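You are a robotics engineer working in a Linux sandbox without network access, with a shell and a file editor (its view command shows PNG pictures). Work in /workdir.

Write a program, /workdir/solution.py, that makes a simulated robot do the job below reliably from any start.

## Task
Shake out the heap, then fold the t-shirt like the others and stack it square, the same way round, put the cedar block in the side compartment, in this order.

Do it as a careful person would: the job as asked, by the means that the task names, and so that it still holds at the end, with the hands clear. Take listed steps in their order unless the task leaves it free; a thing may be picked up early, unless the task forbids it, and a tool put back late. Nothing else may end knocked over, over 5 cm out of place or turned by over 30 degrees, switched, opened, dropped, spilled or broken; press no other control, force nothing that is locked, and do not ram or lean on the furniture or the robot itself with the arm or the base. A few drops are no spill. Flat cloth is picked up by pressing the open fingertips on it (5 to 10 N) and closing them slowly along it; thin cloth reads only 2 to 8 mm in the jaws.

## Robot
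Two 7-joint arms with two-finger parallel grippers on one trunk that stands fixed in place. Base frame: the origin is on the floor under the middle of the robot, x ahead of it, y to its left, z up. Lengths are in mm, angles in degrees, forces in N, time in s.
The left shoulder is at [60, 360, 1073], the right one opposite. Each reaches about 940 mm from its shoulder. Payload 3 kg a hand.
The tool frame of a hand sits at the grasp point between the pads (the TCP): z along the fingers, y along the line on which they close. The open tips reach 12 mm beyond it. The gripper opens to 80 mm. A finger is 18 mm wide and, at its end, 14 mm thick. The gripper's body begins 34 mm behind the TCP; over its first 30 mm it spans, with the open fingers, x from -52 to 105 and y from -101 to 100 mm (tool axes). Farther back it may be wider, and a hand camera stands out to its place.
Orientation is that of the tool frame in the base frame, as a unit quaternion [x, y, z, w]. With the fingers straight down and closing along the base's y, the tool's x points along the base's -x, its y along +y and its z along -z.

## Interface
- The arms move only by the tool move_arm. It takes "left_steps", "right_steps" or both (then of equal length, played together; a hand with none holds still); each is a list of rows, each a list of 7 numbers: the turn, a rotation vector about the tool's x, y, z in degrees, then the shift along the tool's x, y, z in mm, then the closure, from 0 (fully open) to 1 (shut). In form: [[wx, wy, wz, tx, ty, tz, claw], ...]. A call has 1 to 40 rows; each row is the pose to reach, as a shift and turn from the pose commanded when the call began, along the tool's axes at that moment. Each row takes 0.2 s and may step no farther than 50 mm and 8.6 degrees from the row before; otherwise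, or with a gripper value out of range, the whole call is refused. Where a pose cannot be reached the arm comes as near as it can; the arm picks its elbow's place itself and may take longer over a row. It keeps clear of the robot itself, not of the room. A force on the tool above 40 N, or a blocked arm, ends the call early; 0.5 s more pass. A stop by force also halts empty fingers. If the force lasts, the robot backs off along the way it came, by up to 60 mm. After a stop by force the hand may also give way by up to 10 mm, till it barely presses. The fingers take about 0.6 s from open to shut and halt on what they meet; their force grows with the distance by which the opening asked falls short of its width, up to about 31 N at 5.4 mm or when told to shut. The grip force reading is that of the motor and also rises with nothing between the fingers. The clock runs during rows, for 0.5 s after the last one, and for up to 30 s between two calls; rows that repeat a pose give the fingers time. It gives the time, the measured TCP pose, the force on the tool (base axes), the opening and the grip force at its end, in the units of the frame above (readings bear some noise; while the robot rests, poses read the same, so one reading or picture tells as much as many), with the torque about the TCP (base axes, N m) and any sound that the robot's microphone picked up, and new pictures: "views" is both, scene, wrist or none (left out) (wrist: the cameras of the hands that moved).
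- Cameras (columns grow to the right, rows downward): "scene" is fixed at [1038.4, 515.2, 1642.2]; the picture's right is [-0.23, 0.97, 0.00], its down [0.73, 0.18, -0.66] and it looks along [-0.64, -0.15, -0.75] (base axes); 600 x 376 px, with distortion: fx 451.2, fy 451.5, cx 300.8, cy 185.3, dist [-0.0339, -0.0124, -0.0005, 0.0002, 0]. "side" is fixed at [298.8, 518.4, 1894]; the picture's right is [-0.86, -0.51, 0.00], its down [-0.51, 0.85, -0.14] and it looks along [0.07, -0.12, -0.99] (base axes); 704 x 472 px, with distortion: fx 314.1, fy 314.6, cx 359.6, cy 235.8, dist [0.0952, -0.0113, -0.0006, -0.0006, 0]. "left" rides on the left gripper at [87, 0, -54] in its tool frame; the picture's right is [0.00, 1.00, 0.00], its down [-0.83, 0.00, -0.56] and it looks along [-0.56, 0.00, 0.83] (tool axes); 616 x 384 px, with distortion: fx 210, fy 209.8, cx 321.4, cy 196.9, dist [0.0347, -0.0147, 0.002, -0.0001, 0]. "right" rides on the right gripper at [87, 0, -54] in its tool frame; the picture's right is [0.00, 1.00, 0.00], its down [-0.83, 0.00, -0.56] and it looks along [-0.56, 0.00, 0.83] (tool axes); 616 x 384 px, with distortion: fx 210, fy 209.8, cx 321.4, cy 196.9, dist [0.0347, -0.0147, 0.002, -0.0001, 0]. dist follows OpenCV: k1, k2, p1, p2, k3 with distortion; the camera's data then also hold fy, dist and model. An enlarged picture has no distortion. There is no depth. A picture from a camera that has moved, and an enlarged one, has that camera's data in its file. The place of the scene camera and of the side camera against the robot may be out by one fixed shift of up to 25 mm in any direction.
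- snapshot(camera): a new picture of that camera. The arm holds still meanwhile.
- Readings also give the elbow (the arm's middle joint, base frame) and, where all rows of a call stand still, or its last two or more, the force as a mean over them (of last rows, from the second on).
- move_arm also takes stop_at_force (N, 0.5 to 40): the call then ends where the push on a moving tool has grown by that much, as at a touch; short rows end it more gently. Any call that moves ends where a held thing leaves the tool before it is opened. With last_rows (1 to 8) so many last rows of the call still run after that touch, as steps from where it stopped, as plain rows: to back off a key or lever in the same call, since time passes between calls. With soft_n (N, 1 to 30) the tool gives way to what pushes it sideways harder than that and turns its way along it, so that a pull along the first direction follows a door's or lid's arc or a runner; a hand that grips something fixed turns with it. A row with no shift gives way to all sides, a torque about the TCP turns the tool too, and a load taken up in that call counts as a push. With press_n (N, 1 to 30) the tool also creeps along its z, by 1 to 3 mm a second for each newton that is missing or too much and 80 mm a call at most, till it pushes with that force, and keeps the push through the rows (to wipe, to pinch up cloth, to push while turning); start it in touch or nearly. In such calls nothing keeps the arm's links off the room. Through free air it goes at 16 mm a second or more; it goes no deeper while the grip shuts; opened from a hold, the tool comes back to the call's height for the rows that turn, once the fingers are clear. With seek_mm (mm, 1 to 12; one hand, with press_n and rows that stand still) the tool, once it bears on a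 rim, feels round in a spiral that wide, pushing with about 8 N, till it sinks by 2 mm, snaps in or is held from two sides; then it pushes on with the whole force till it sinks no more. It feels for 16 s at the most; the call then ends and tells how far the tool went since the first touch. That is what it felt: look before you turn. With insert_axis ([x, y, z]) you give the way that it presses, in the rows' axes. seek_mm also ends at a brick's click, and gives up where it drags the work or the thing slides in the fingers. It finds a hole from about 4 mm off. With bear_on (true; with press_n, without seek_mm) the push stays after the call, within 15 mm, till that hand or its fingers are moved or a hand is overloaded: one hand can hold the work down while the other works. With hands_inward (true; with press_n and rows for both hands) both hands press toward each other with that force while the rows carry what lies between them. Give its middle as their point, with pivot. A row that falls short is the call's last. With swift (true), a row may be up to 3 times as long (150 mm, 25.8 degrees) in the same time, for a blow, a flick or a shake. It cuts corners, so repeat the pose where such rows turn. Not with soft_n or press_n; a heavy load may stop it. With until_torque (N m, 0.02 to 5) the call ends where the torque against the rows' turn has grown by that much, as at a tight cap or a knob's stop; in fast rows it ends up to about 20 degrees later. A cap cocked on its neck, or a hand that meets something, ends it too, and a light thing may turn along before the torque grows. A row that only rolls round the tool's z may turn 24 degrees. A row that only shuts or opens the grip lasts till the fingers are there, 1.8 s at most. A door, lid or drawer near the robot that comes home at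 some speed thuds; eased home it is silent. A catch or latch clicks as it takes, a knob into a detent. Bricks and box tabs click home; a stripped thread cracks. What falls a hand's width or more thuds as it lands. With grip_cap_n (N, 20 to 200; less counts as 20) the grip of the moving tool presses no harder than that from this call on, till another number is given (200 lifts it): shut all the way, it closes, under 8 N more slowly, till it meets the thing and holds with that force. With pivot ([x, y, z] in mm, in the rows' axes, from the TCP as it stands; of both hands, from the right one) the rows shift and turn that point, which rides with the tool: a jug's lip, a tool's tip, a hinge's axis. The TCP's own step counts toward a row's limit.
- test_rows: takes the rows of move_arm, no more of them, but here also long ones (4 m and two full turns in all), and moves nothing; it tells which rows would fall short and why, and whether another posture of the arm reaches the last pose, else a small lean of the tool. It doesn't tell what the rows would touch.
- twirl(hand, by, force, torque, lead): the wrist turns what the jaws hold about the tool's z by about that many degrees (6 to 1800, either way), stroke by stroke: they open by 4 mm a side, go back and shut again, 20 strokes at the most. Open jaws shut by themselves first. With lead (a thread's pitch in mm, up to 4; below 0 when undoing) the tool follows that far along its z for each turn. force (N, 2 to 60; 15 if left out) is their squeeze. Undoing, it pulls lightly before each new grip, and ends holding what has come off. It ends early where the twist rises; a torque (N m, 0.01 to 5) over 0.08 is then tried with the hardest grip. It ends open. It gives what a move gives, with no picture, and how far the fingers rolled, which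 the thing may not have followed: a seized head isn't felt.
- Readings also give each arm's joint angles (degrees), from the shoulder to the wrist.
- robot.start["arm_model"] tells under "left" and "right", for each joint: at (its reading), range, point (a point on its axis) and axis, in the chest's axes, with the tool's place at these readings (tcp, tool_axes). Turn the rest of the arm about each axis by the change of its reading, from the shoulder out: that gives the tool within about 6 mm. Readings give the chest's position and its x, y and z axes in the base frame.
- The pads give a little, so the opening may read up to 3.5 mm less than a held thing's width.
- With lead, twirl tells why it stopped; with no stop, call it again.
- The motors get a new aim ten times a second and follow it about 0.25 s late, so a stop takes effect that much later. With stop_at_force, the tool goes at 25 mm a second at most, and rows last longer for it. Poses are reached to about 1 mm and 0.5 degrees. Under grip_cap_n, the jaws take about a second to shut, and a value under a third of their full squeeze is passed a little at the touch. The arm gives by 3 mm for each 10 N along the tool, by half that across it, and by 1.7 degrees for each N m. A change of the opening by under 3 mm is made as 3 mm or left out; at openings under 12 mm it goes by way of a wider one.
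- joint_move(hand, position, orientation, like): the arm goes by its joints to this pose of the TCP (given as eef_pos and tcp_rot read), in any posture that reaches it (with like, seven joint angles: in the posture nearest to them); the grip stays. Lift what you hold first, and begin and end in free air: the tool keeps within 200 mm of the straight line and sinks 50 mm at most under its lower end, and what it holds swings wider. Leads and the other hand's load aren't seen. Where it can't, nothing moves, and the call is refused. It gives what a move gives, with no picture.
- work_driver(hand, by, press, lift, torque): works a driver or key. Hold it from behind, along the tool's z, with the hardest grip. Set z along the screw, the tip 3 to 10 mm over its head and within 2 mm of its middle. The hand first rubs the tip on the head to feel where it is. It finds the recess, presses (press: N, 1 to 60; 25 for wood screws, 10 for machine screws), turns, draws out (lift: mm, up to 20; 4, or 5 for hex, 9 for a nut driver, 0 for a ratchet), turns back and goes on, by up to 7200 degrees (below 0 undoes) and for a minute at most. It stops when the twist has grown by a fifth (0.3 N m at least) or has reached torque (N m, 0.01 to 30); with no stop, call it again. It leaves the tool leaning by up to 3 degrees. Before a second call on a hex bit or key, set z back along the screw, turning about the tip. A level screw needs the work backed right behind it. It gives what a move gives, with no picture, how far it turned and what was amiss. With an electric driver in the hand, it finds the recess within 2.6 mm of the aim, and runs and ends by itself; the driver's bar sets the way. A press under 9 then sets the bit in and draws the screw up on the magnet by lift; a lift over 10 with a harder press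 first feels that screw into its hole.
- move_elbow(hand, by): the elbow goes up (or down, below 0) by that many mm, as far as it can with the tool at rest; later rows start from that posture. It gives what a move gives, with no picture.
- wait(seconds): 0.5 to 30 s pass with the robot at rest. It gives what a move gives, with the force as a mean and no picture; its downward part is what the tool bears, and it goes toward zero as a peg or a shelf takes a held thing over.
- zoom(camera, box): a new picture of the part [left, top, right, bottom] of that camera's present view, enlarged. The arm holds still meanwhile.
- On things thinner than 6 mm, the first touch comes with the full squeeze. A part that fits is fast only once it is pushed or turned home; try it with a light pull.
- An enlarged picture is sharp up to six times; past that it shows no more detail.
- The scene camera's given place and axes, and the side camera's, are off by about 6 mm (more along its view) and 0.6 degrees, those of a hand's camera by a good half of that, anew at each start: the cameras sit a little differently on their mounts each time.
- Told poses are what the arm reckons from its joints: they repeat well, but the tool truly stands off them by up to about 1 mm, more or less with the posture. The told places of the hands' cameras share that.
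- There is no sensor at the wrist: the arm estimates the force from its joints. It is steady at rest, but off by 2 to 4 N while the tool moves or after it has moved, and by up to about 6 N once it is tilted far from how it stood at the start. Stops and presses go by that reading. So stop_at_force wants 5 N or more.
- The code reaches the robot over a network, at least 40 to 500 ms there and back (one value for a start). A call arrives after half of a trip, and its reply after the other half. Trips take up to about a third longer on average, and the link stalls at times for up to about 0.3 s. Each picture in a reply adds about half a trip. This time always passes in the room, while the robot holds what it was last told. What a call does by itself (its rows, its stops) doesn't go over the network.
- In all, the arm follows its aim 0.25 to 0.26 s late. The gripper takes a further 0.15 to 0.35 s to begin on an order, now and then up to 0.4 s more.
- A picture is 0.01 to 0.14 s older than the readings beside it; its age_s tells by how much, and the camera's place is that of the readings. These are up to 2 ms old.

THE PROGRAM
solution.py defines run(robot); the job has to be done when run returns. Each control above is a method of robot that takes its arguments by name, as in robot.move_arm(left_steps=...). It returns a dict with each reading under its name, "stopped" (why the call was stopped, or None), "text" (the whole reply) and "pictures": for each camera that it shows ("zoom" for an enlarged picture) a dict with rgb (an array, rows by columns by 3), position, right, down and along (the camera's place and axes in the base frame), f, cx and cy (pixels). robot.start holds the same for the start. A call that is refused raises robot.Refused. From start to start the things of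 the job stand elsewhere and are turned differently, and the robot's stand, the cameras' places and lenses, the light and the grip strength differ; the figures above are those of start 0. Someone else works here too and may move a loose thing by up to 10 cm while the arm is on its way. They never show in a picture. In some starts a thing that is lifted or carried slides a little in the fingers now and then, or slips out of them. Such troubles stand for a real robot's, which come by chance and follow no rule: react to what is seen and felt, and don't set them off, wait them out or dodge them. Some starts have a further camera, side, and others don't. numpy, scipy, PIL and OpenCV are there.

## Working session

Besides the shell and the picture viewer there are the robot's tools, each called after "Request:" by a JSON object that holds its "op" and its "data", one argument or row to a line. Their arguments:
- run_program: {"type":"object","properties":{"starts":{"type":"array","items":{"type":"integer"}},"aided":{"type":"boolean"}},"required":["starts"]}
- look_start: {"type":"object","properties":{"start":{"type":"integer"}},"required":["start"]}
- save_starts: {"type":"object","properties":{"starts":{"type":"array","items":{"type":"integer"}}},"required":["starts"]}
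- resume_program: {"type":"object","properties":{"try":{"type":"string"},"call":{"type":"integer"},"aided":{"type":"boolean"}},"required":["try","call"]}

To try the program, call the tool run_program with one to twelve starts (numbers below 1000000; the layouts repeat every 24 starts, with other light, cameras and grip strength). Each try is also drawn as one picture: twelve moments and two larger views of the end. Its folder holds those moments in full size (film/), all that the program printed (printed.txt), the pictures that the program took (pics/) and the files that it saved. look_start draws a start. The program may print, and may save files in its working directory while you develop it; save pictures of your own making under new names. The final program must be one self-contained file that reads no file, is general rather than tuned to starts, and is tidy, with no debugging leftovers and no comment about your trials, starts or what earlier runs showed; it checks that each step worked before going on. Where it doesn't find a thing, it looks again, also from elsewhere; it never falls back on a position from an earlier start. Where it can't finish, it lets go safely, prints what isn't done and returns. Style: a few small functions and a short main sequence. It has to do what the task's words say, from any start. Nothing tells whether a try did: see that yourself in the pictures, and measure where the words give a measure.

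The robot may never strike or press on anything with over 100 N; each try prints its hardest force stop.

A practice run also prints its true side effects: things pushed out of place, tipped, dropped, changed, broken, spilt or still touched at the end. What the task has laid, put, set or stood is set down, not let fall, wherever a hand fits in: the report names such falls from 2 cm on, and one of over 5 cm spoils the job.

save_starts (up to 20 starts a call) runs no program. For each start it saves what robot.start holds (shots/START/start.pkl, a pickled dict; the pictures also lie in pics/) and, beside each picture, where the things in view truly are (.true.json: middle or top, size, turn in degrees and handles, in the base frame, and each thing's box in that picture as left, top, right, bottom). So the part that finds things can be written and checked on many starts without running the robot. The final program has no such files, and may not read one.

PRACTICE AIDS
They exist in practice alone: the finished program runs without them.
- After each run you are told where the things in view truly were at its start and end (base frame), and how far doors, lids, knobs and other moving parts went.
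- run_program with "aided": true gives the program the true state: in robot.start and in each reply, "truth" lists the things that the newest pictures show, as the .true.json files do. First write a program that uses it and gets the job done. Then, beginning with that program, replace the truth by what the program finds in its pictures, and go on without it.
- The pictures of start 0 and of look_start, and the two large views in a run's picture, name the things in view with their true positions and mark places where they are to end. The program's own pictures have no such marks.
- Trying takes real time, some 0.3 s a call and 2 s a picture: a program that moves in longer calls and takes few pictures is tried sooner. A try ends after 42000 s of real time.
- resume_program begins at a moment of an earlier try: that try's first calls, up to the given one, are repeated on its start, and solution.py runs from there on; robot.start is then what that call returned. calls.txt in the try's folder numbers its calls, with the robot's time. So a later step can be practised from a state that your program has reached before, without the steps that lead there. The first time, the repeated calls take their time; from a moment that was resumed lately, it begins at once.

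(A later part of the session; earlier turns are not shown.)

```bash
        raise Failure("the block is not where it was")
    return site


def block_poses(hand, block, goal, floor):
    """Poses that take the block by its ends and set it down, leaning alike: away from the right of the goal site."""
    for tilt in (-18, 18):
        with suppress(Failure):
            yaw = goal[2] + 90 * np.sign(tilt)
            end = gripping(hand, above(goal, floor + 17), goal[2], yaw, 0, [tilt])
            start = gripping(hand, above(block, 19), block[2], end[3], 0, [tilt])
            if abs(wrap(end[3] - yaw)) < 1:
                return shifted(start, claw=OPEN), shifted(end, claw=SHUT)
    raise Failure("the block is out of reach")


def move_block(bench, hand, goal, floor):
    """Carry the block to a site. Two looks from opposite sides cancel the camera's error."""
    arms = bench.arms
    yaw = block_poses(hand, bench.block, goal, floor)[0][3]
    opposite = min(yaw - 180, yaw + 180, key=lambda y: abs(feasible_yaw(hand, bench.block, y) - y))
    first, second = (locate_block(bench, hand, 210, y) for y in (opposite, yaw))
    if norm(first[:2] - second[:2]) > 20:
        raise Failure("the block has moved")
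    bench.block = second + np.array([*(first - second)[:2], wrap(first[2] - second[2], 180)]) / 2
    start, end = block_poses(hand, bench.block, goal, floor)
    arms.move({hand: [shifted(start, (0, 0, 70)), shifted(start, (0, 0, 20))]})
    if arms.move({hand: [start]}, stop_at_force=7):
        raise Failure("a finger came down on the block")
    arms.grip([hand], SHUT)
    if abs(arms.opening(hand) - BLOCK[0]) > 5:
        raise Failure("the block is not between the fingers")
    arms.move({hand: [shifted(start, (0, 0, 42), SHUT), shifted(end, (0, 0, 44 - floor)), shifted(end, (0, 0, 28))]})
    arms.move({hand: [end]}, stop_at_force=6)
    if arms[hand][2] > end[2] + 9:
        raise Failure("the block met something on its way down")


def block_route(bench):
    """The hand, goal and floor height for the block's next move: into the compartment, or else nearer to it."""
    goal = min((site_at(bench.tray, COMPARTMENT + 3, aside, 90) for aside in (-60, 60)), key=lambda site: norm(site[:2]))
    for hand in sorted(HANDS, key=lambda h: radius(h, goal)):
        with suppress(Failure):
            block_poses(hand, bench.block, goal, TRAY_FLOOR)
            return hand, goal, TRAY_FLOOR
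    goal = best_sites(lambda site: [bench.room(site[..., :2]) - 60, bench.depth(site[..., :2]) - 50,
                                    *(reach(h, site[..., :2], 760) for h in HANDS)])[0]
    hand = nearest_hand(bench.block)
    return hand, np.array([*goal[:2], azimuth(hand, goal) + 90]), 0


def stow_block(bench):
    """Move the block until a look shows it in the side compartment."""
    arms, play = bench.arms, 10
    for _ in range(14):
        hand, goal, floor = block_route(bench)
        bench.withdraw(OTHER[hand])
        before = bench.block
        try:
            bench.block = locate_block(bench, hand, 320)
        except Failure:
            bench.look_round()
            bench.block = bench.likeliest_block()
            continue
        if (abs(spot_of(bench.tray, bench.block) - (COMPARTMENT, 0)) < (play, 115)).all():
            return
        if norm(bench.block[:2] - before[:2]) < 30:
            try:
                move_block(bench, hand, goal, floor)
                play = 18
            except Failure as failure:
                print(f"Beginning the block again: {failure}.")
                play = 10
            if arms.claw[hand] == SHUT:
                bench.block = np.array([*arms[hand][:2], arms[hand][3] + 90])
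            arms.grip([hand], OPEN)
    raise Failure("it would not go in")


# ---------------------------------------------------------------- the job

def clear_hands(bench):
    bench.arms.grip(HANDS, OPEN)
    for hand in HANDS:
        bench.withdraw(hand)


def run(robot):
    try:
        bench = study_table(Arms(robot))
    except Failure as failure:
        print(f"Nothing is done: {failure}.")
        return
    for step, undone in ((stack_shirt, "The t-shirt is not folded and stacked neatly"),
                         (tidy_up, "The tray is not back in its place"),
                         (stow_block, "The cedar block is not in the side compartment"),
                         (clear_hands, "The hands are not clear")):
        try:
            step(bench)
        except Failure as failure:
            print(f"{undone}: {failure}.")
E
python3 - <<'E'
def sub(s,a,b):
    assert s.count(a)==1,(a,s.count(a))
    return s.replace(a,b)
c=open('/workdir/dev/core.py').read()
c=sub(c,"STRIP_WIDTH, FOLD_LINE, LIFT_GAP, LIFT_TILT = 172, 226, 106, 14\n","STRIP_WIDTH, FOLD_LINE, LIFT_GAP, LIFT_TILT, LAYING = 172, 226, 106, 14, (121, -86)\n")
open('/workdir/dev/core.py','w').write(c)
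s=open('/workdir/dev/see.py').read()
s=sub(s,'''    """The site, length and width of the smallest rectangle round points, lengthwise near a heading."""
    middle, size, turn = cv2.minAreaRect(np.float32(points))
    quarters = round((angle - turn) / 90)
    return np.array([*middle, turn + 90 * quarters]), size[quarters % 2], size[1 - quarters % 2]''','''    """The site of the smallest rectangle round points, along the side that is nearest to a heading."""
    middle, _, turn = cv2.minAreaRect(np.float32(points))
    return np.array([*middle, angle + wrap(turn - angle, 90)])''')
s=sub(s,"oblong(points, tray[2] + turn)[0]","oblong(points, tray[2] + turn)")
open('/workdir/dev/see.py','w').write(s)
E
```

```text
(no output)
```

```bash
cd /workdir && ls && wc -l dev/*.py && cat dev/core.py
```

```text
build.sh
dev
log.txt
pics
runs
shots
solution.py
start0
tmp
   314 dev/core.py
   277 dev/core_014.py
   282 dev/core_016.py
   286 dev/core_old.py
    48 dev/d1.py
    18 dev/d2.py
    30 dev/dbg.py
    19 dev/e1.py
    28 dev/e2.py
    57 dev/e3.py
    91 dev/e4.py
    43 dev/e5.py
    40 dev/e6.py
    22 dev/e7.py
    48 dev/ex.py
    24 dev/g1.py
   698 dev/job.py
   552 dev/job_014.py
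   571 dev/job_016.py
    27 dev/kin.py
    78 dev/lib0.py
    53 dev/p1.py
   218 dev/see.py
   165 dev/see_014.py
   219 dev/see_016.py
  4208 total
"""Shake out a t-shirt, fold it, stack it on the pile and put the cedar block away.

Lengths are in mm and angles in degrees, in the base frame; heights count from the table top.
A hand's pose is the vector [x, y, z, yaw, lean_x, lean_y, claw]: yaw is the heading in which its
camera looks, and the lean is the level direction in which its fingers point, times their angle
from straight down. A site is [x, y, heading]; a spot is (ahead, leftward) from a site.
"""
from contextlib import suppress

import cv2
import numpy as np
from scipy import ndimage
from scipy.spatial.transform import Rotation

TABLE = 780.0
TRAY_HEIGHT, TRAY_FLOOR, TRAY_WALL, COMPARTMENT = 22, 5, 146, 113
PILE_HEIGHT, FOLDED_SIZE = 46, np.array([229, 189])
BLOCK = (70, 34, 22)
STRIP_WIDTH, FOLD_LINE, LIFT_GAP, LIFT_TILT, LAYING = 172, 226, 106, 14, (121, -86)
STRIP_AREA, TRAY_AREA = ((-200, 226), (-88, 88)), ((-150, 155), (-150, 150))
PATIENCE_S = 750

HANDS = ("left", "right")
SIDE = {"left": 1, "right": -1}
OTHER = {"left": "right", "right": "left"}
SHOULDER = {h: np.array([60.0, 360.0 * SIDE[h], 1073.0]) for h in HANDS}
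MAX_SPAN = 706.0
CAMERA = np.array([87, 0, -54])
HAND_CORNERS = np.array([[x, y, z] for x, w, z in ((-32, 101, -34), (32, 101, -34), (105, 30, -38), (-52, 25, -34))
                         for y in (-w, w)], float)
OPEN, WIDE, PINCH, LOOSE, SHUT = 0.0, 0.15, 0.5, 0.7, 1.0


class Failure(Exception):
    """A step did not work."""


# ---------------------------------------------------------------- geometry

def norm(v):
    return np.linalg.norm(v, axis=-1)


def unit(v):
    return np.asarray(v, float) / np.maximum(norm(v), 1e-9)[..., None]


def way(angle):
    return np.stack([np.cos(np.radians(angle)), np.sin(np.radians(angle))], -1)


def heading(v):
    return np.degrees(np.arctan2(v[1], v[0]))


def wrap(angle, period=360):
    return (angle + period / 2) % period - period / 2


def above(xy, height):
    return np.array([xy[0], xy[1], TABLE + height])


def places(site, spots):
    """Where a list of spots lies, for one site or for many."""
    spots, angle = np.asarray(spots, float), site[..., 2:]
    return site[..., None, :2] + spots[:, :1] * way(angle) + spots[:, 1:] * way(angle + 90)


def place(site, ahead, aside=0):
    return places(site, [(ahead, aside)])[..., 0, :]


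def site_at(site, ahead, aside=0, turn=0):
    return np.concatenate([place(site, ahead, aside), site[..., 2:] + turn], -1)


def spots_of(site, points):
    """(ahead, leftward) of a list of points, from one site or from many."""
    offset = points - site[..., None, :2]
    return [(offset * way(site[..., 2:] + turn)).sum(-1) for turn in (0, 90)]


def spot_of(site, point):
    return np.ravel(spots_of(site, point[None, :2]))


def grid(ahead, aside):
    aheads, asides = (np.linspace(*ends, int(np.ptp(ends) / 30) + 2) for ends in (ahead, aside))
    return [(a, b) for a in aheads for b in asides]


def outside(site, ahead, aside, points):
    """How far points lie outside a rectangle of spots."""
    a, b = spots_of(site, points)
    return np.max([min(ahead) - a, a - max(ahead), min(aside) - b, b - max(aside)], 0)


# ---------------------------------------------------------------- poses

def pose(point, yaw, lean=(0, 0), claw=OPEN):
    return np.array([*point, yaw, *lean, claw], float)


def shifted(q, by=(0, 0, 0), claw=None):
    return pose(q[:3] + by, q[3], q[4:6], q[6] if claw is None else claw)


def rotation(q):
    lean = cv2.Rodrigues(np.radians([q[5], -q[4], 0.0]))[0]
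    (c, s) = way(q[3])
    return lean @ np.array([[-c, -s, 0], [-s, c, 0], [0, 0, -1]])


def radius(hand, point):
    return norm(np.asarray(point)[..., :2] - SHOULDER[hand][:2])


def azimuth(hand, point):
    return heading(point[:2] - SHOULDER[hand][:2])


def span(hand, q):
    """Distance from the shoulder to the wrist's middle."""
    fingers = rotation(q)[:, 2]
    flange = q[:3] - 207 * fingers - SHOULDER[hand]
    along = flange @ fingers
    return np.hypot(along, norm(flange - along * fingers) - 88)


def feasible_yaw(hand, point, yaw):
    """The nearest yaw that the last joint allows."""
    out = azimuth(hand, point)
    return out + SIDE[hand] * np.clip(SIDE[hand] * (yaw - out), -180, 90)


def posture(hand, q):
    """Joint angles that reach about this pose with the elbow straight up."""
    fingers = rotation(q)[:, 2]
    flange = q[:3] - 207 * fingers - SHOULDER[hand]
    tilt = q[4:6] @ unit(flange[:2])
    wrist = np.array([norm(flange[:2]), flange[2]]) - 88 * way(tilt)
    far = np.clip(norm(wrist), 200, 718)
    upper = 75.4 - heading(wrist) - np.degrees(np.arccos((far ** 2 - 47624) / (653.2 * far)))
    elbow = 206.8 - np.degrees(np.arccos((260960 - far ** 2) / 256577))
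    return [-SIDE[hand] * heading(flange), upper, 0, elbow, 0, 180 - upper - elbow + tilt,
            SIDE[hand] * (q[3] - azimuth(hand, q))]


def reaching(hand, point, yaw, floor=0, lean=(0, 0)):
    """The holding pose at a point that leans outward no more than it must, drawn in if it is too far off."""
    out = way(azimuth(hand, point))
    for pull in range(0, 400, 5):
        for angle in range(3, int(45 + (point[2] - TABLE) / 6), 3):
            q = pose(point - [*(out * pull), 0], feasible_yaw(hand, point, yaw), lean + out * angle, SHUT)
            q[2] = max(q[2], TABLE + floor + 8 - (HAND_CORNERS @ rotation(q)[2]).min())
            if span(hand, q) < MAX_SPAN:
                return q
    raise Failure("a place is out of reach")


def gripping(hand, point, closing, yaw_wish, twist=90, tilts=range(-36, 25, 3)):
    """The pose whose fingertips come down level at a point and close along a heading, give or take a twist."""
    options = []
    for off in range(-twist, twist + 1, 10):
        for yaw in wrap(closing + 90, 180) + off + np.arange(-360, 361, 180):
            for tilt in tilts if abs(feasible_yaw(hand, point, yaw) - yaw) < 10 else ():
                q = pose(point, yaw, way(yaw) * tilt, PINCH)
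                strain = max(span(hand, q) - MAX_SPAN, 0)
                if strain < 12:
                    options.append((2 * abs(off) + abs(tilt) + 0.4 * abs(wrap(yaw - yaw_wish)) + 5 * strain, q))
    if not options:
        raise Failure("a place to grip is out of reach")
    return min(options, key=lambda option: option[0])[1]


def viewing(hand, target, height, yaw=None):
    """The pose whose camera looks at a point from as nearly overhead as the arm reaches."""
    out = way(azimuth(hand, target))
    yaw = azimuth(hand, target) if yaw is None else feasible_yaw(hand, target, yaw)
    for back in range(int(min(radius(hand, target) - 400, 0)), 900, 15):
        q = pose((0, 0, 0), yaw, out * np.degrees(np.arctan2(back, height)) - 21 * way(yaw))
        q[:3] = target + [*(-out * back), height] - rotation(q) @ CAMERA
        if span(hand, q) < MAX_SPAN - 15:
            return q
    raise Failure("a place is too far off to look at")


# ---------------------------------------------------------------- motion

def rows_between(start, stop, step):
    """Rows from one pose of each hand to another; they are short where a hand comes down near the table."""
    change, shares = stop - start, np.linspace(0, 1, 100)
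    size = np.maximum(norm(change[:, :3]), 5.7 * (abs(change[:, 3]) + norm(change[:, 4:6])) * min(step / 30, 1)).max()
    low = np.maximum(TABLE + 75 - start[:, 2] - shares[:, None] * change[:, 2], 0).max(1)
    count = shares * size / step + (np.maximum.accumulate(low) - low[0]) / 25
    rows = start + np.interp(np.linspace(0, count[-1], int(count[-1]) + 2)[1:], count, shares)[:, None, None] * change
    rows[:, :, 6] = stop[:, 6]
    return list(rows)


class Arms:
    """The robot, moved through lists of poses."""

    def __init__(self, robot):
        self.robot, self.reply = robot, robot.start
        self.claw = dict.fromkeys(HANDS, OPEN)
        self.lens = {h: self.photo(h) for h in HANDS}

    def call(self, control, **arguments):
        try:
            return getattr(self.robot, control)(**arguments)
        except self.robot.Refused as refusal:
            raise Failure(refusal) from None

    def __getitem__(self, hand):
        """The hand's measured pose."""
        point = np.array(self.reply[hand + "_eef_pos"], float)
        axes = Rotation.from_quat(self.reply[hand + "_tcp_rot"]).as_matrix()
        lean = unit(axes[:2, 2]) * np.degrees(np.arctan2(norm(axes[:2, 2]), -axes[2, 2]))
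        upright = rotation(pose(point, 0, lean)).T @ axes
        guess = azimuth(hand, point) + SIDE[hand] * self.reply[hand + "_joint angles"][6]
        return pose(point, guess + wrap(-heading(upright[:, 0]) - guess), lean, self.claw[hand])

    def opening(self, hand):
        return self.reply[hand + "_opening"]

    def holds(self, hand, least=0.35):
        return self.claw[hand] == SHUT and self.opening(hand) > least

    def grip(self, hands, claw):
        """Open or shut the fingers and move nothing else."""
        self.reply = self.call("move_arm", **{h + "_steps": [[0, 0, 0, 0, 0, 0, claw]] for h in hands})
        self.claw.update(dict.fromkeys(hands, claw))

    def play(self, paths, **options):
        """Run equally long lists of up to 40 poses, one a row. Returns why they were stopped, if so."""
        steps = {}
        for hand, path in paths.items():
            now = self[hand]
            axes = rotation(now)
            steps[hand + "_steps"] = [[*Rotation.from_matrix(axes.T @ rotation(q)).as_rotvec(degrees=True).tolist(),
                                       *((q[:3] - now[:3]) @ axes).tolist(), float(q[6])] for q in path]
        self.reply = self.call("move_arm", **steps, **options)
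        self.claw.update({hand: path[-1][6] for hand, path in paths.items()})
        return self.reply["stopped"]

    def part_elbows(self):
        """If the arms have just been in each other's way, swing the elbows outward. Returns whether they were."""
        cramped = "other arm" in self.reply["text"]
        for hand in HANDS if cramped else ():
            aside = SIDE[hand] * spot_of(np.array([*SHOULDER[hand][:2], azimuth(hand, self[hand])]), np.array(self.reply[hand + "_elbow"]))[1]
            note("elbow", hand, round(aside))
            if aside < 130:
                with suppress(Failure):
                    self.reply = self.call("move_elbow", hand=hand, by=-25)
        return cramped

    def move(self, goals, step=45.0, **options):
        """Take each hand through its list of poses, all in step. Returns True if a touch ended the move."""
        hands = list(goals)
        stops = np.stack([goals[h] for h in hands], 1)
        if step > 48:
            options["swift"] = True
        for _ in range(6):
            rows, legs = [np.array([self[h] for h in hands])], []
            for leg, stop in enumerate(stops):
                rows += rows_between(rows[-1], stop, step)
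                legs += [leg] * (len(rows) - 1 - len(legs))
            rows = np.array(rows[1:41])
            stopped = self.play(dict(zip(hands, rows.swapaxes(0, 1))), **options)
            if not self.part_elbows() and stopped:
                if "stop_at_force" in options:
                    return True
                raise Failure(stopped)
            miss = norm(np.concatenate([rows, stops[-1:]])[:, :, :4] - [self[h][:4] for h in hands]).max(1)
            if miss[-1] < 10 and len(legs) <= 40:
                return False
            stops = stops[legs[np.argmin(miss[:-1])]:]
        raise Failure("an arm could not get where it was to go")

    def go(self, hand, q):
        """Take an empty hand to a pose in free air, by the joints if it has to turn far or its elbow has sunk."""
        if self[hand][2] < TABLE + 100:
            self.move({hand: [shifted(self[hand], (0, 0, 100))]})
        joints = self.reply[hand + "_joint angles"]
        if abs(q[3] - self[hand][3]) > 70 or abs(joints[2] * np.sin(np.radians(joints[1]))) > 12:
            with suppress(Failure):
                self.reply = self.call("joint_move", hand=hand, position=q[:3].tolist(), like=[float(a) for a in posture(hand, q)],
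                                       orientation=Rotation.from_matrix(rotation(q)).as_quat().tolist())
                if norm(self[hand][:3] - q[:3]) < 10 and self.claw[hand] == q[6]:
                    return
        self.move({hand: [q]}, step=90)

    def let_go(self, hands):
        """Open the fingers a little, and fully once they are clear."""
        self.grip(hands, LOOSE)
        clear = {h: shifted(self[h], (0, 0, 15) - 45 * rotation(self[h])[:, 2]) for h in hands}
        self.move({h: [q, shifted(q, (0, 0, 70), OPEN)] for h, q in clear.items()})

    def photo(self, hand, centre=None, size=0):
        """A picture from a hand's camera, enlarged round a circle if one is given."""
        if centre is None:
            return self.call("snapshot", camera=hand)["pictures"][hand]
        q = self[hand]
        axes = rotation(q)
        camera = dict(self.lens[hand], position=q[:3] + axes @ CAMERA,
                      right=axes[:, 1], down=axes @ [-0.83, 0, -0.56], along=axes @ [-0.56, 0, 0.83])
        pixels = project(camera, [centre + [*(way(a) * size), 0] for a in range(0, 360, 30)])
        frame = np.array(camera["rgb"].shape[1::-1])
        half = frame * np.clip((np.ptp(pixels, axis=0) / frame).max(), 0.17, 1) / 2
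        middle = np.clip((pixels.min(0) + pixels.max(0)) / 2, half, frame - half)
        box = np.round([*(middle - half), *(middle + half)]).astype(int).tolist()
        return self.call("zoom", camera=hand, box=box)["pictures"]["zoom"]
```

```bash
cd /workdir && cat dev/see.py
```

```text
# ---------------------------------------------------------------- seeing

def project(picture, points):
    """Pixel places of points in a picture; far outside it for those behind the camera."""
    ray = np.asarray(points, float) - picture["position"]
    depth = np.maximum(ray @ picture["along"], 1e-3)
    x, y = ray @ picture["right"] / depth, ray @ picture["down"] / depth
    k1, k2, p1, p2 = picture.get("dist", (0, 0, 0, 0))[:4]
    r = np.minimum(x * x + y * y, 3.2)
    gain = 1 + k1 * r + k2 * r * r
    x, y = x * gain + 2 * p1 * x * y + p2 * (r + 2 * x * x), y * gain + p1 * (r + 2 * y * y) + 2 * p2 * x * y
    return np.stack([picture["cx"] + picture["f"] * x, picture["cy"] + picture.get("fy", picture["f"]) * y], -1)


class Plan:
    """A picture seen square from above, on a level plane: columns run along x, rows along y."""

    def __init__(self, picture, centre, half_size, cell=2.0):
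        counts = np.int32(np.ones(2) * half_size / cell)
        self.cell = cell
        self.xy = centre[:2] + cell * np.stack(np.meshgrid(*(np.arange(-n, n + 1) for n in counts)), -1)
        pixels = project(picture, np.dstack([self.xy, np.full(self.xy.shape[:2], centre[2])])).astype(np.float32)
        self.seen = ((pixels > 1) & (pixels < np.array(picture["rgb"].shape[1::-1]) - 2)).all(-1)
        self.rgb = np.float32(cv2.remap(picture["rgb"], pixels, None, cv2.INTER_LINEAR, borderMode=cv2.BORDER_REPLICATE))
        red, green, blue = np.moveaxis(cv2.GaussianBlur(self.rgb, (0, 0), 0.8) + 6, -1, 0)
        self.tint = np.log(green * green / (red * blue))
        self.yellow = self.seen & (self.tint > 0.28) & (red >= green) & (red > 40)
        self.red = self.seen & (self.tint < -0.25) & (red > 1.45 * green)
        self.wood = (self.seen & (abs(self.tint - 0.04) < 0.22) & (red > 55) & (green > 1.02 * blue)
                     & (red > 1.08 * green) & (red < 2 * green))

    def shade(self, scale):
        """Brightness against the surroundings within so many mm."""
        log = np.log(self.rgb.mean(-1) + 6)
        return np.clip(log - cv2.GaussianBlur(log, (0, 0), scale / self.cell), -0.2, 0.2) * self.seen

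    def edges(self):
        """How sharply the colour changes, as a share of itself in a mm."""
        log = cv2.GaussianBlur(np.log(self.rgb + 12), (0, 0), 0.7)
        return np.hypot(*np.gradient(log, axis=(0, 1))).max(-1) / self.cell

    def value(self, image, points):
        cells = (points - self.xy[0, 0]) / self.cell
        return ndimage.map_coordinates(image, [cells[..., 1], cells[..., 0]], order=1, mode="nearest")

    def mean(self, image, pattern, reach, angle):
        """The mean of an image round each cell, weighed by pattern(ahead, leftward), which reaches so many mm."""
        cells = int(reach / self.cell)
        offsets = np.stack(np.meshgrid(*[np.arange(-cells, cells + 1) * self.cell] * 2), -1)
        weights = np.float32(pattern(offsets @ way(angle), offsets @ way(angle + 90)))
        return cv2.filter2D(np.float32(image), -1, weights / np.abs(weights).sum(), borderType=cv2.BORDER_CONSTANT)

    def match(self, score, angles, allowed):
        """The highest of the images score(angle) on the allowed cells, and its site."""
        best = (-np.inf, np.zeros(3))
        for angle in angles:
            scores = np.where(allowed, score(angle), -np.inf)
            at = np.unravel_index(np.argmax(scores), scores.shape)
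            if scores[at] > best[0]:
                best = (scores[at], np.array([*self.xy[at], angle]))
        return best


def largest(mask, trim=1):
    """The largest patch of a mask, without specks."""
    labels, _ = ndimage.label(ndimage.binary_opening(mask, iterations=trim))
    return labels == 1 + np.argmax(np.bincount(labels.ravel(), minlength=2)[1:])


def convex_hull(mask):
    if not mask.any():
        raise Failure("the table is not to be seen")
    return cv2.fillConvexPoly(np.zeros(mask.shape, np.uint8), cv2.convexHull(cv2.findNonZero(np.uint8(mask))), 1) > 0


def bare_wood(plan):
    """Where a picture shows bare table top: smooth wood that is brighter and warmer than the floor."""
    red, wood = plan.rgb[..., 0], plan.wood & (plan.edges() < 0.017)
    if wood.any():
        wood = ndimage.binary_opening(wood & (red > 0.6 * np.percentile(red[wood], 80)), iterations=2)
    labels, _ = ndimage.label(wood)
    size = np.bincount(labels.ravel())
    warmth = np.bincount(labels.ravel(), (wood * (red - plan.rgb[..., 2])).ravel()) / size
    return wood & (warmth > 0.62 * warmth[size > 2000].max())[labels]


def distance_inside(mask, cell):
    return (ndimage.distance_transform_edt(mask) - ndimage.distance_transform_edt(~mask)) * cell


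def oblong(points, angle):
    """The site of the smallest rectangle round points, along the side that is nearest to a heading."""
    middle, _, turn = cv2.minAreaRect(np.float32(points))
    return np.array([*middle, angle + wrap(turn - angle, 90)])


def stripe(distance, width):
    """Weights for a stripe against its two sides."""
    return (1 - (distance / width) ** 2) * np.exp(-(distance / width) ** 2 / 2)


def collar_pattern(ahead, aside):
    """The darker, ribbed band of the front neckline, about the middle of the neck."""
    slope = 104 * aside / 56 ** 2
    return -stripe((ahead + 50 - 52 * (aside / 56) ** 2) / np.hypot(1, slope), 7) * (ahead < -14)


def shirt_pattern(ahead, aside):
    """The body of a flat shirt, collar ahead, against its surroundings; the sleeves may lie anyhow."""
    top = 205 - 0.27 * abs(abs(aside) - 57)
    out = np.max([abs(aside) - 150, -200 - ahead, ahead - top], 0)
    sleeve = (abs(aside) > 150) & (ahead > 35) & (ahead < top)
    return np.where(out < 0, 1, np.where(sleeve, 0.1, -1.5 * (out < 45)))


def tray_pattern(ahead, aside):
    """The tray's bright rim and the wall of its side compartment, which lies ahead."""
    return (stripe(np.maximum(abs(ahead), abs(aside)) - TRAY_WALL, 4)
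            + stripe(ahead - 2 * COMPARTMENT + TRAY_WALL, 4) * (abs(aside) < 135))


class Cloth:
    """The shirt as a picture shows it round a place."""

    def __init__(self, picture, centre, size):
        self.plan = plan = Plan(picture, centre, size, 1.5)
        self.mask = ndimage.binary_fill_holes(largest(plan.yellow, 3))
        if self.mask.sum() < 900:
            raise Failure("the shirt is not where it was")
        edge = max(cv2.findContours(np.uint8(self.mask), cv2.RETR_EXTERNAL, cv2.CHAIN_APPROX_NONE)[0], key=len)[:, 0]
        self.points, self.outline = plan.xy[self.mask], plan.xy[edge[:, 1], edge[:, 0]]

    def inside(self, point, size=28):
        """A place for the fingers just inside a point of the outline."""
        return self.points[norm(self.points - point) < size].mean(0)

    def neck(self, near):
        """The site between the two peaks of the collar, heading out of the notch that they flank."""
        hull, sites = np.sort(cv2.convexHull(np.float32(self.outline), returnPoints=False).ravel()), []
        for first, last in zip(hull, np.roll(hull, -1)):
            bay = np.roll(self.outline, -first, 0)[:(last - first) % len(self.outline) + 1]
            site = np.array([*(bay[0] + bay[-1]) / 2, heading(bay[-1] - bay[0]) + 90])
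            if 65 < norm(bay[-1] - bay[0]) < 140 and spots_of(site, bay)[0].min() < -6 and norm(site[:2] - near) < 75:
                sites.append(site)
        if not sites:
            raise Failure("the collar does not show")
        return min(sites, key=lambda site: norm(site[:2] - near))

    def edges(self, site, stations):
        """How far to the right and left the shirt reaches at some distances ahead of a site."""
        ahead, aside = spots_of(site, self.points)
        bands = [aside[abs(ahead - station) < 8] for station in stations]
        return np.array([np.percentile(band, (1, 99)) if len(band) else (0, 0) for band in bands])


def front_band(picture, neck):
    """How plainly the deep, dark neckline of a shirt's front shows behind the neck."""
    plan = Plan(picture, above(neck, 6), 120, 1.5)
    log = np.log(plan.rgb.mean(-1) + 6)
    dark = cv2.GaussianBlur(log, (0, 0), 2.7) - cv2.GaussianBlur(log, (0, 0), 0.8)
    arc = way(np.arange(-60, 61, 3))
    scores = [max(np.median(plan.value(dark, places(neck, arc * (-depth, width) + (0, shift))))
               for width in (40, 45, 50, 55) for shift in (-6, 0, 6)) for depth in range(42, 74, 2)]
    note("band", np.int32(1000 * np.array(scores)))
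    return max(scores)


def find_collar(picture, near, angles, colour="yellow"):
    """How plainly a front neckline shows near a point, and its site."""
    plan = Plan(picture, near, 130, 1.5)
    image = plan.shade(15) * ndimage.binary_erosion(ndimage.binary_closing(getattr(plan, colour), iterations=3), iterations=4)
    return plan.match(lambda a: plan.mean(image, collar_pattern, 80, a), angles, norm(plan.xy - near[:2]) < 40)


def find_flat_shirt(picture, near):
    """How well a flat shirt fits what lies round a point, from -1 to 1, and its site."""
    plan = Plan(picture, near, 420, 5)
    image = np.where(largest(plan.yellow), 1, -1)
    return plan.match(lambda a: plan.mean(image, shirt_pattern, 320, a), range(0, 360, 3), norm(plan.xy - near[:2]) < 120)


def find_tray(picture, near, angles):
    """The tray's site, heading for its side compartment."""
    plan = Plan(picture, above(near, TRAY_HEIGHT), 340)
    image = plan.shade(12)
    for _ in range(2):
        score, site = plan.match(lambda a: plan.mean(image, tray_pattern, 230, a), angles, norm(plan.xy - near[:2]) < 150)
        angles = site[2] + np.arange(-2, 2.1, 0.5)
    note("tray", round(score, 3), site)
    if score < 0.06:
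        raise Failure("the tray is not where it was")
    return site


def find_pile(picture, tray):
    """The site of the pile's top shirt, heading for its collar."""
    plan = Plan(picture, above(tray, PILE_HEIGHT - 6), 240, 1.5)
    points = plan.xy[largest(plan.red, 3)]
    if len(points) < 9000:
        raise Failure("the pile is not on the tray")
    ends = [oblong(points, tray[2] + turn) for turn in (90, -90)]
    return max(ends, key=lambda end: find_collar(picture, above(place(end, 92), PILE_HEIGHT - 6), [end[2]], "red")[0])


def find_block(plan, allowed, angles):
    """How much like the block the likest thing is, and its site: a reddish, wooden oblong with an edge all round."""
    edge, redness = np.minimum(plan.edges() * 25, 1), np.clip(-plan.tint, -0.2, 0.15)

    def score(angle):
        def mean(image, zone):
            return plan.mean(image, lambda a, b: zone(a, b, np.maximum(abs(a) - BLOCK[0] / 2, abs(b) - BLOCK[1] / 2)), 55, angle)
        sides = [mean(edge, lambda a, b, out: np.exp(-(out / 2.5) ** 2) * (norm(np.dstack([(a - x) / 30, (b - y) / 14])) < 1))
                 for x, y in ((45, 0), (-45, 0), (0, 17), (0, -17))]
        return ((np.min(sides, 0) + np.mean(sides, 0)) / 2 - 2 * mean(edge + ~plan.wood, lambda a, b, out: out < -6)
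                + 3 * (mean(redness, lambda a, b, out: out < -3) - mean(redness, lambda a, b, out: abs(out - 9) < 5)))
    return plan.match(score, angles, allowed & (ndimage.distance_transform_edt(plan.wood) * plan.cell > 9))
```

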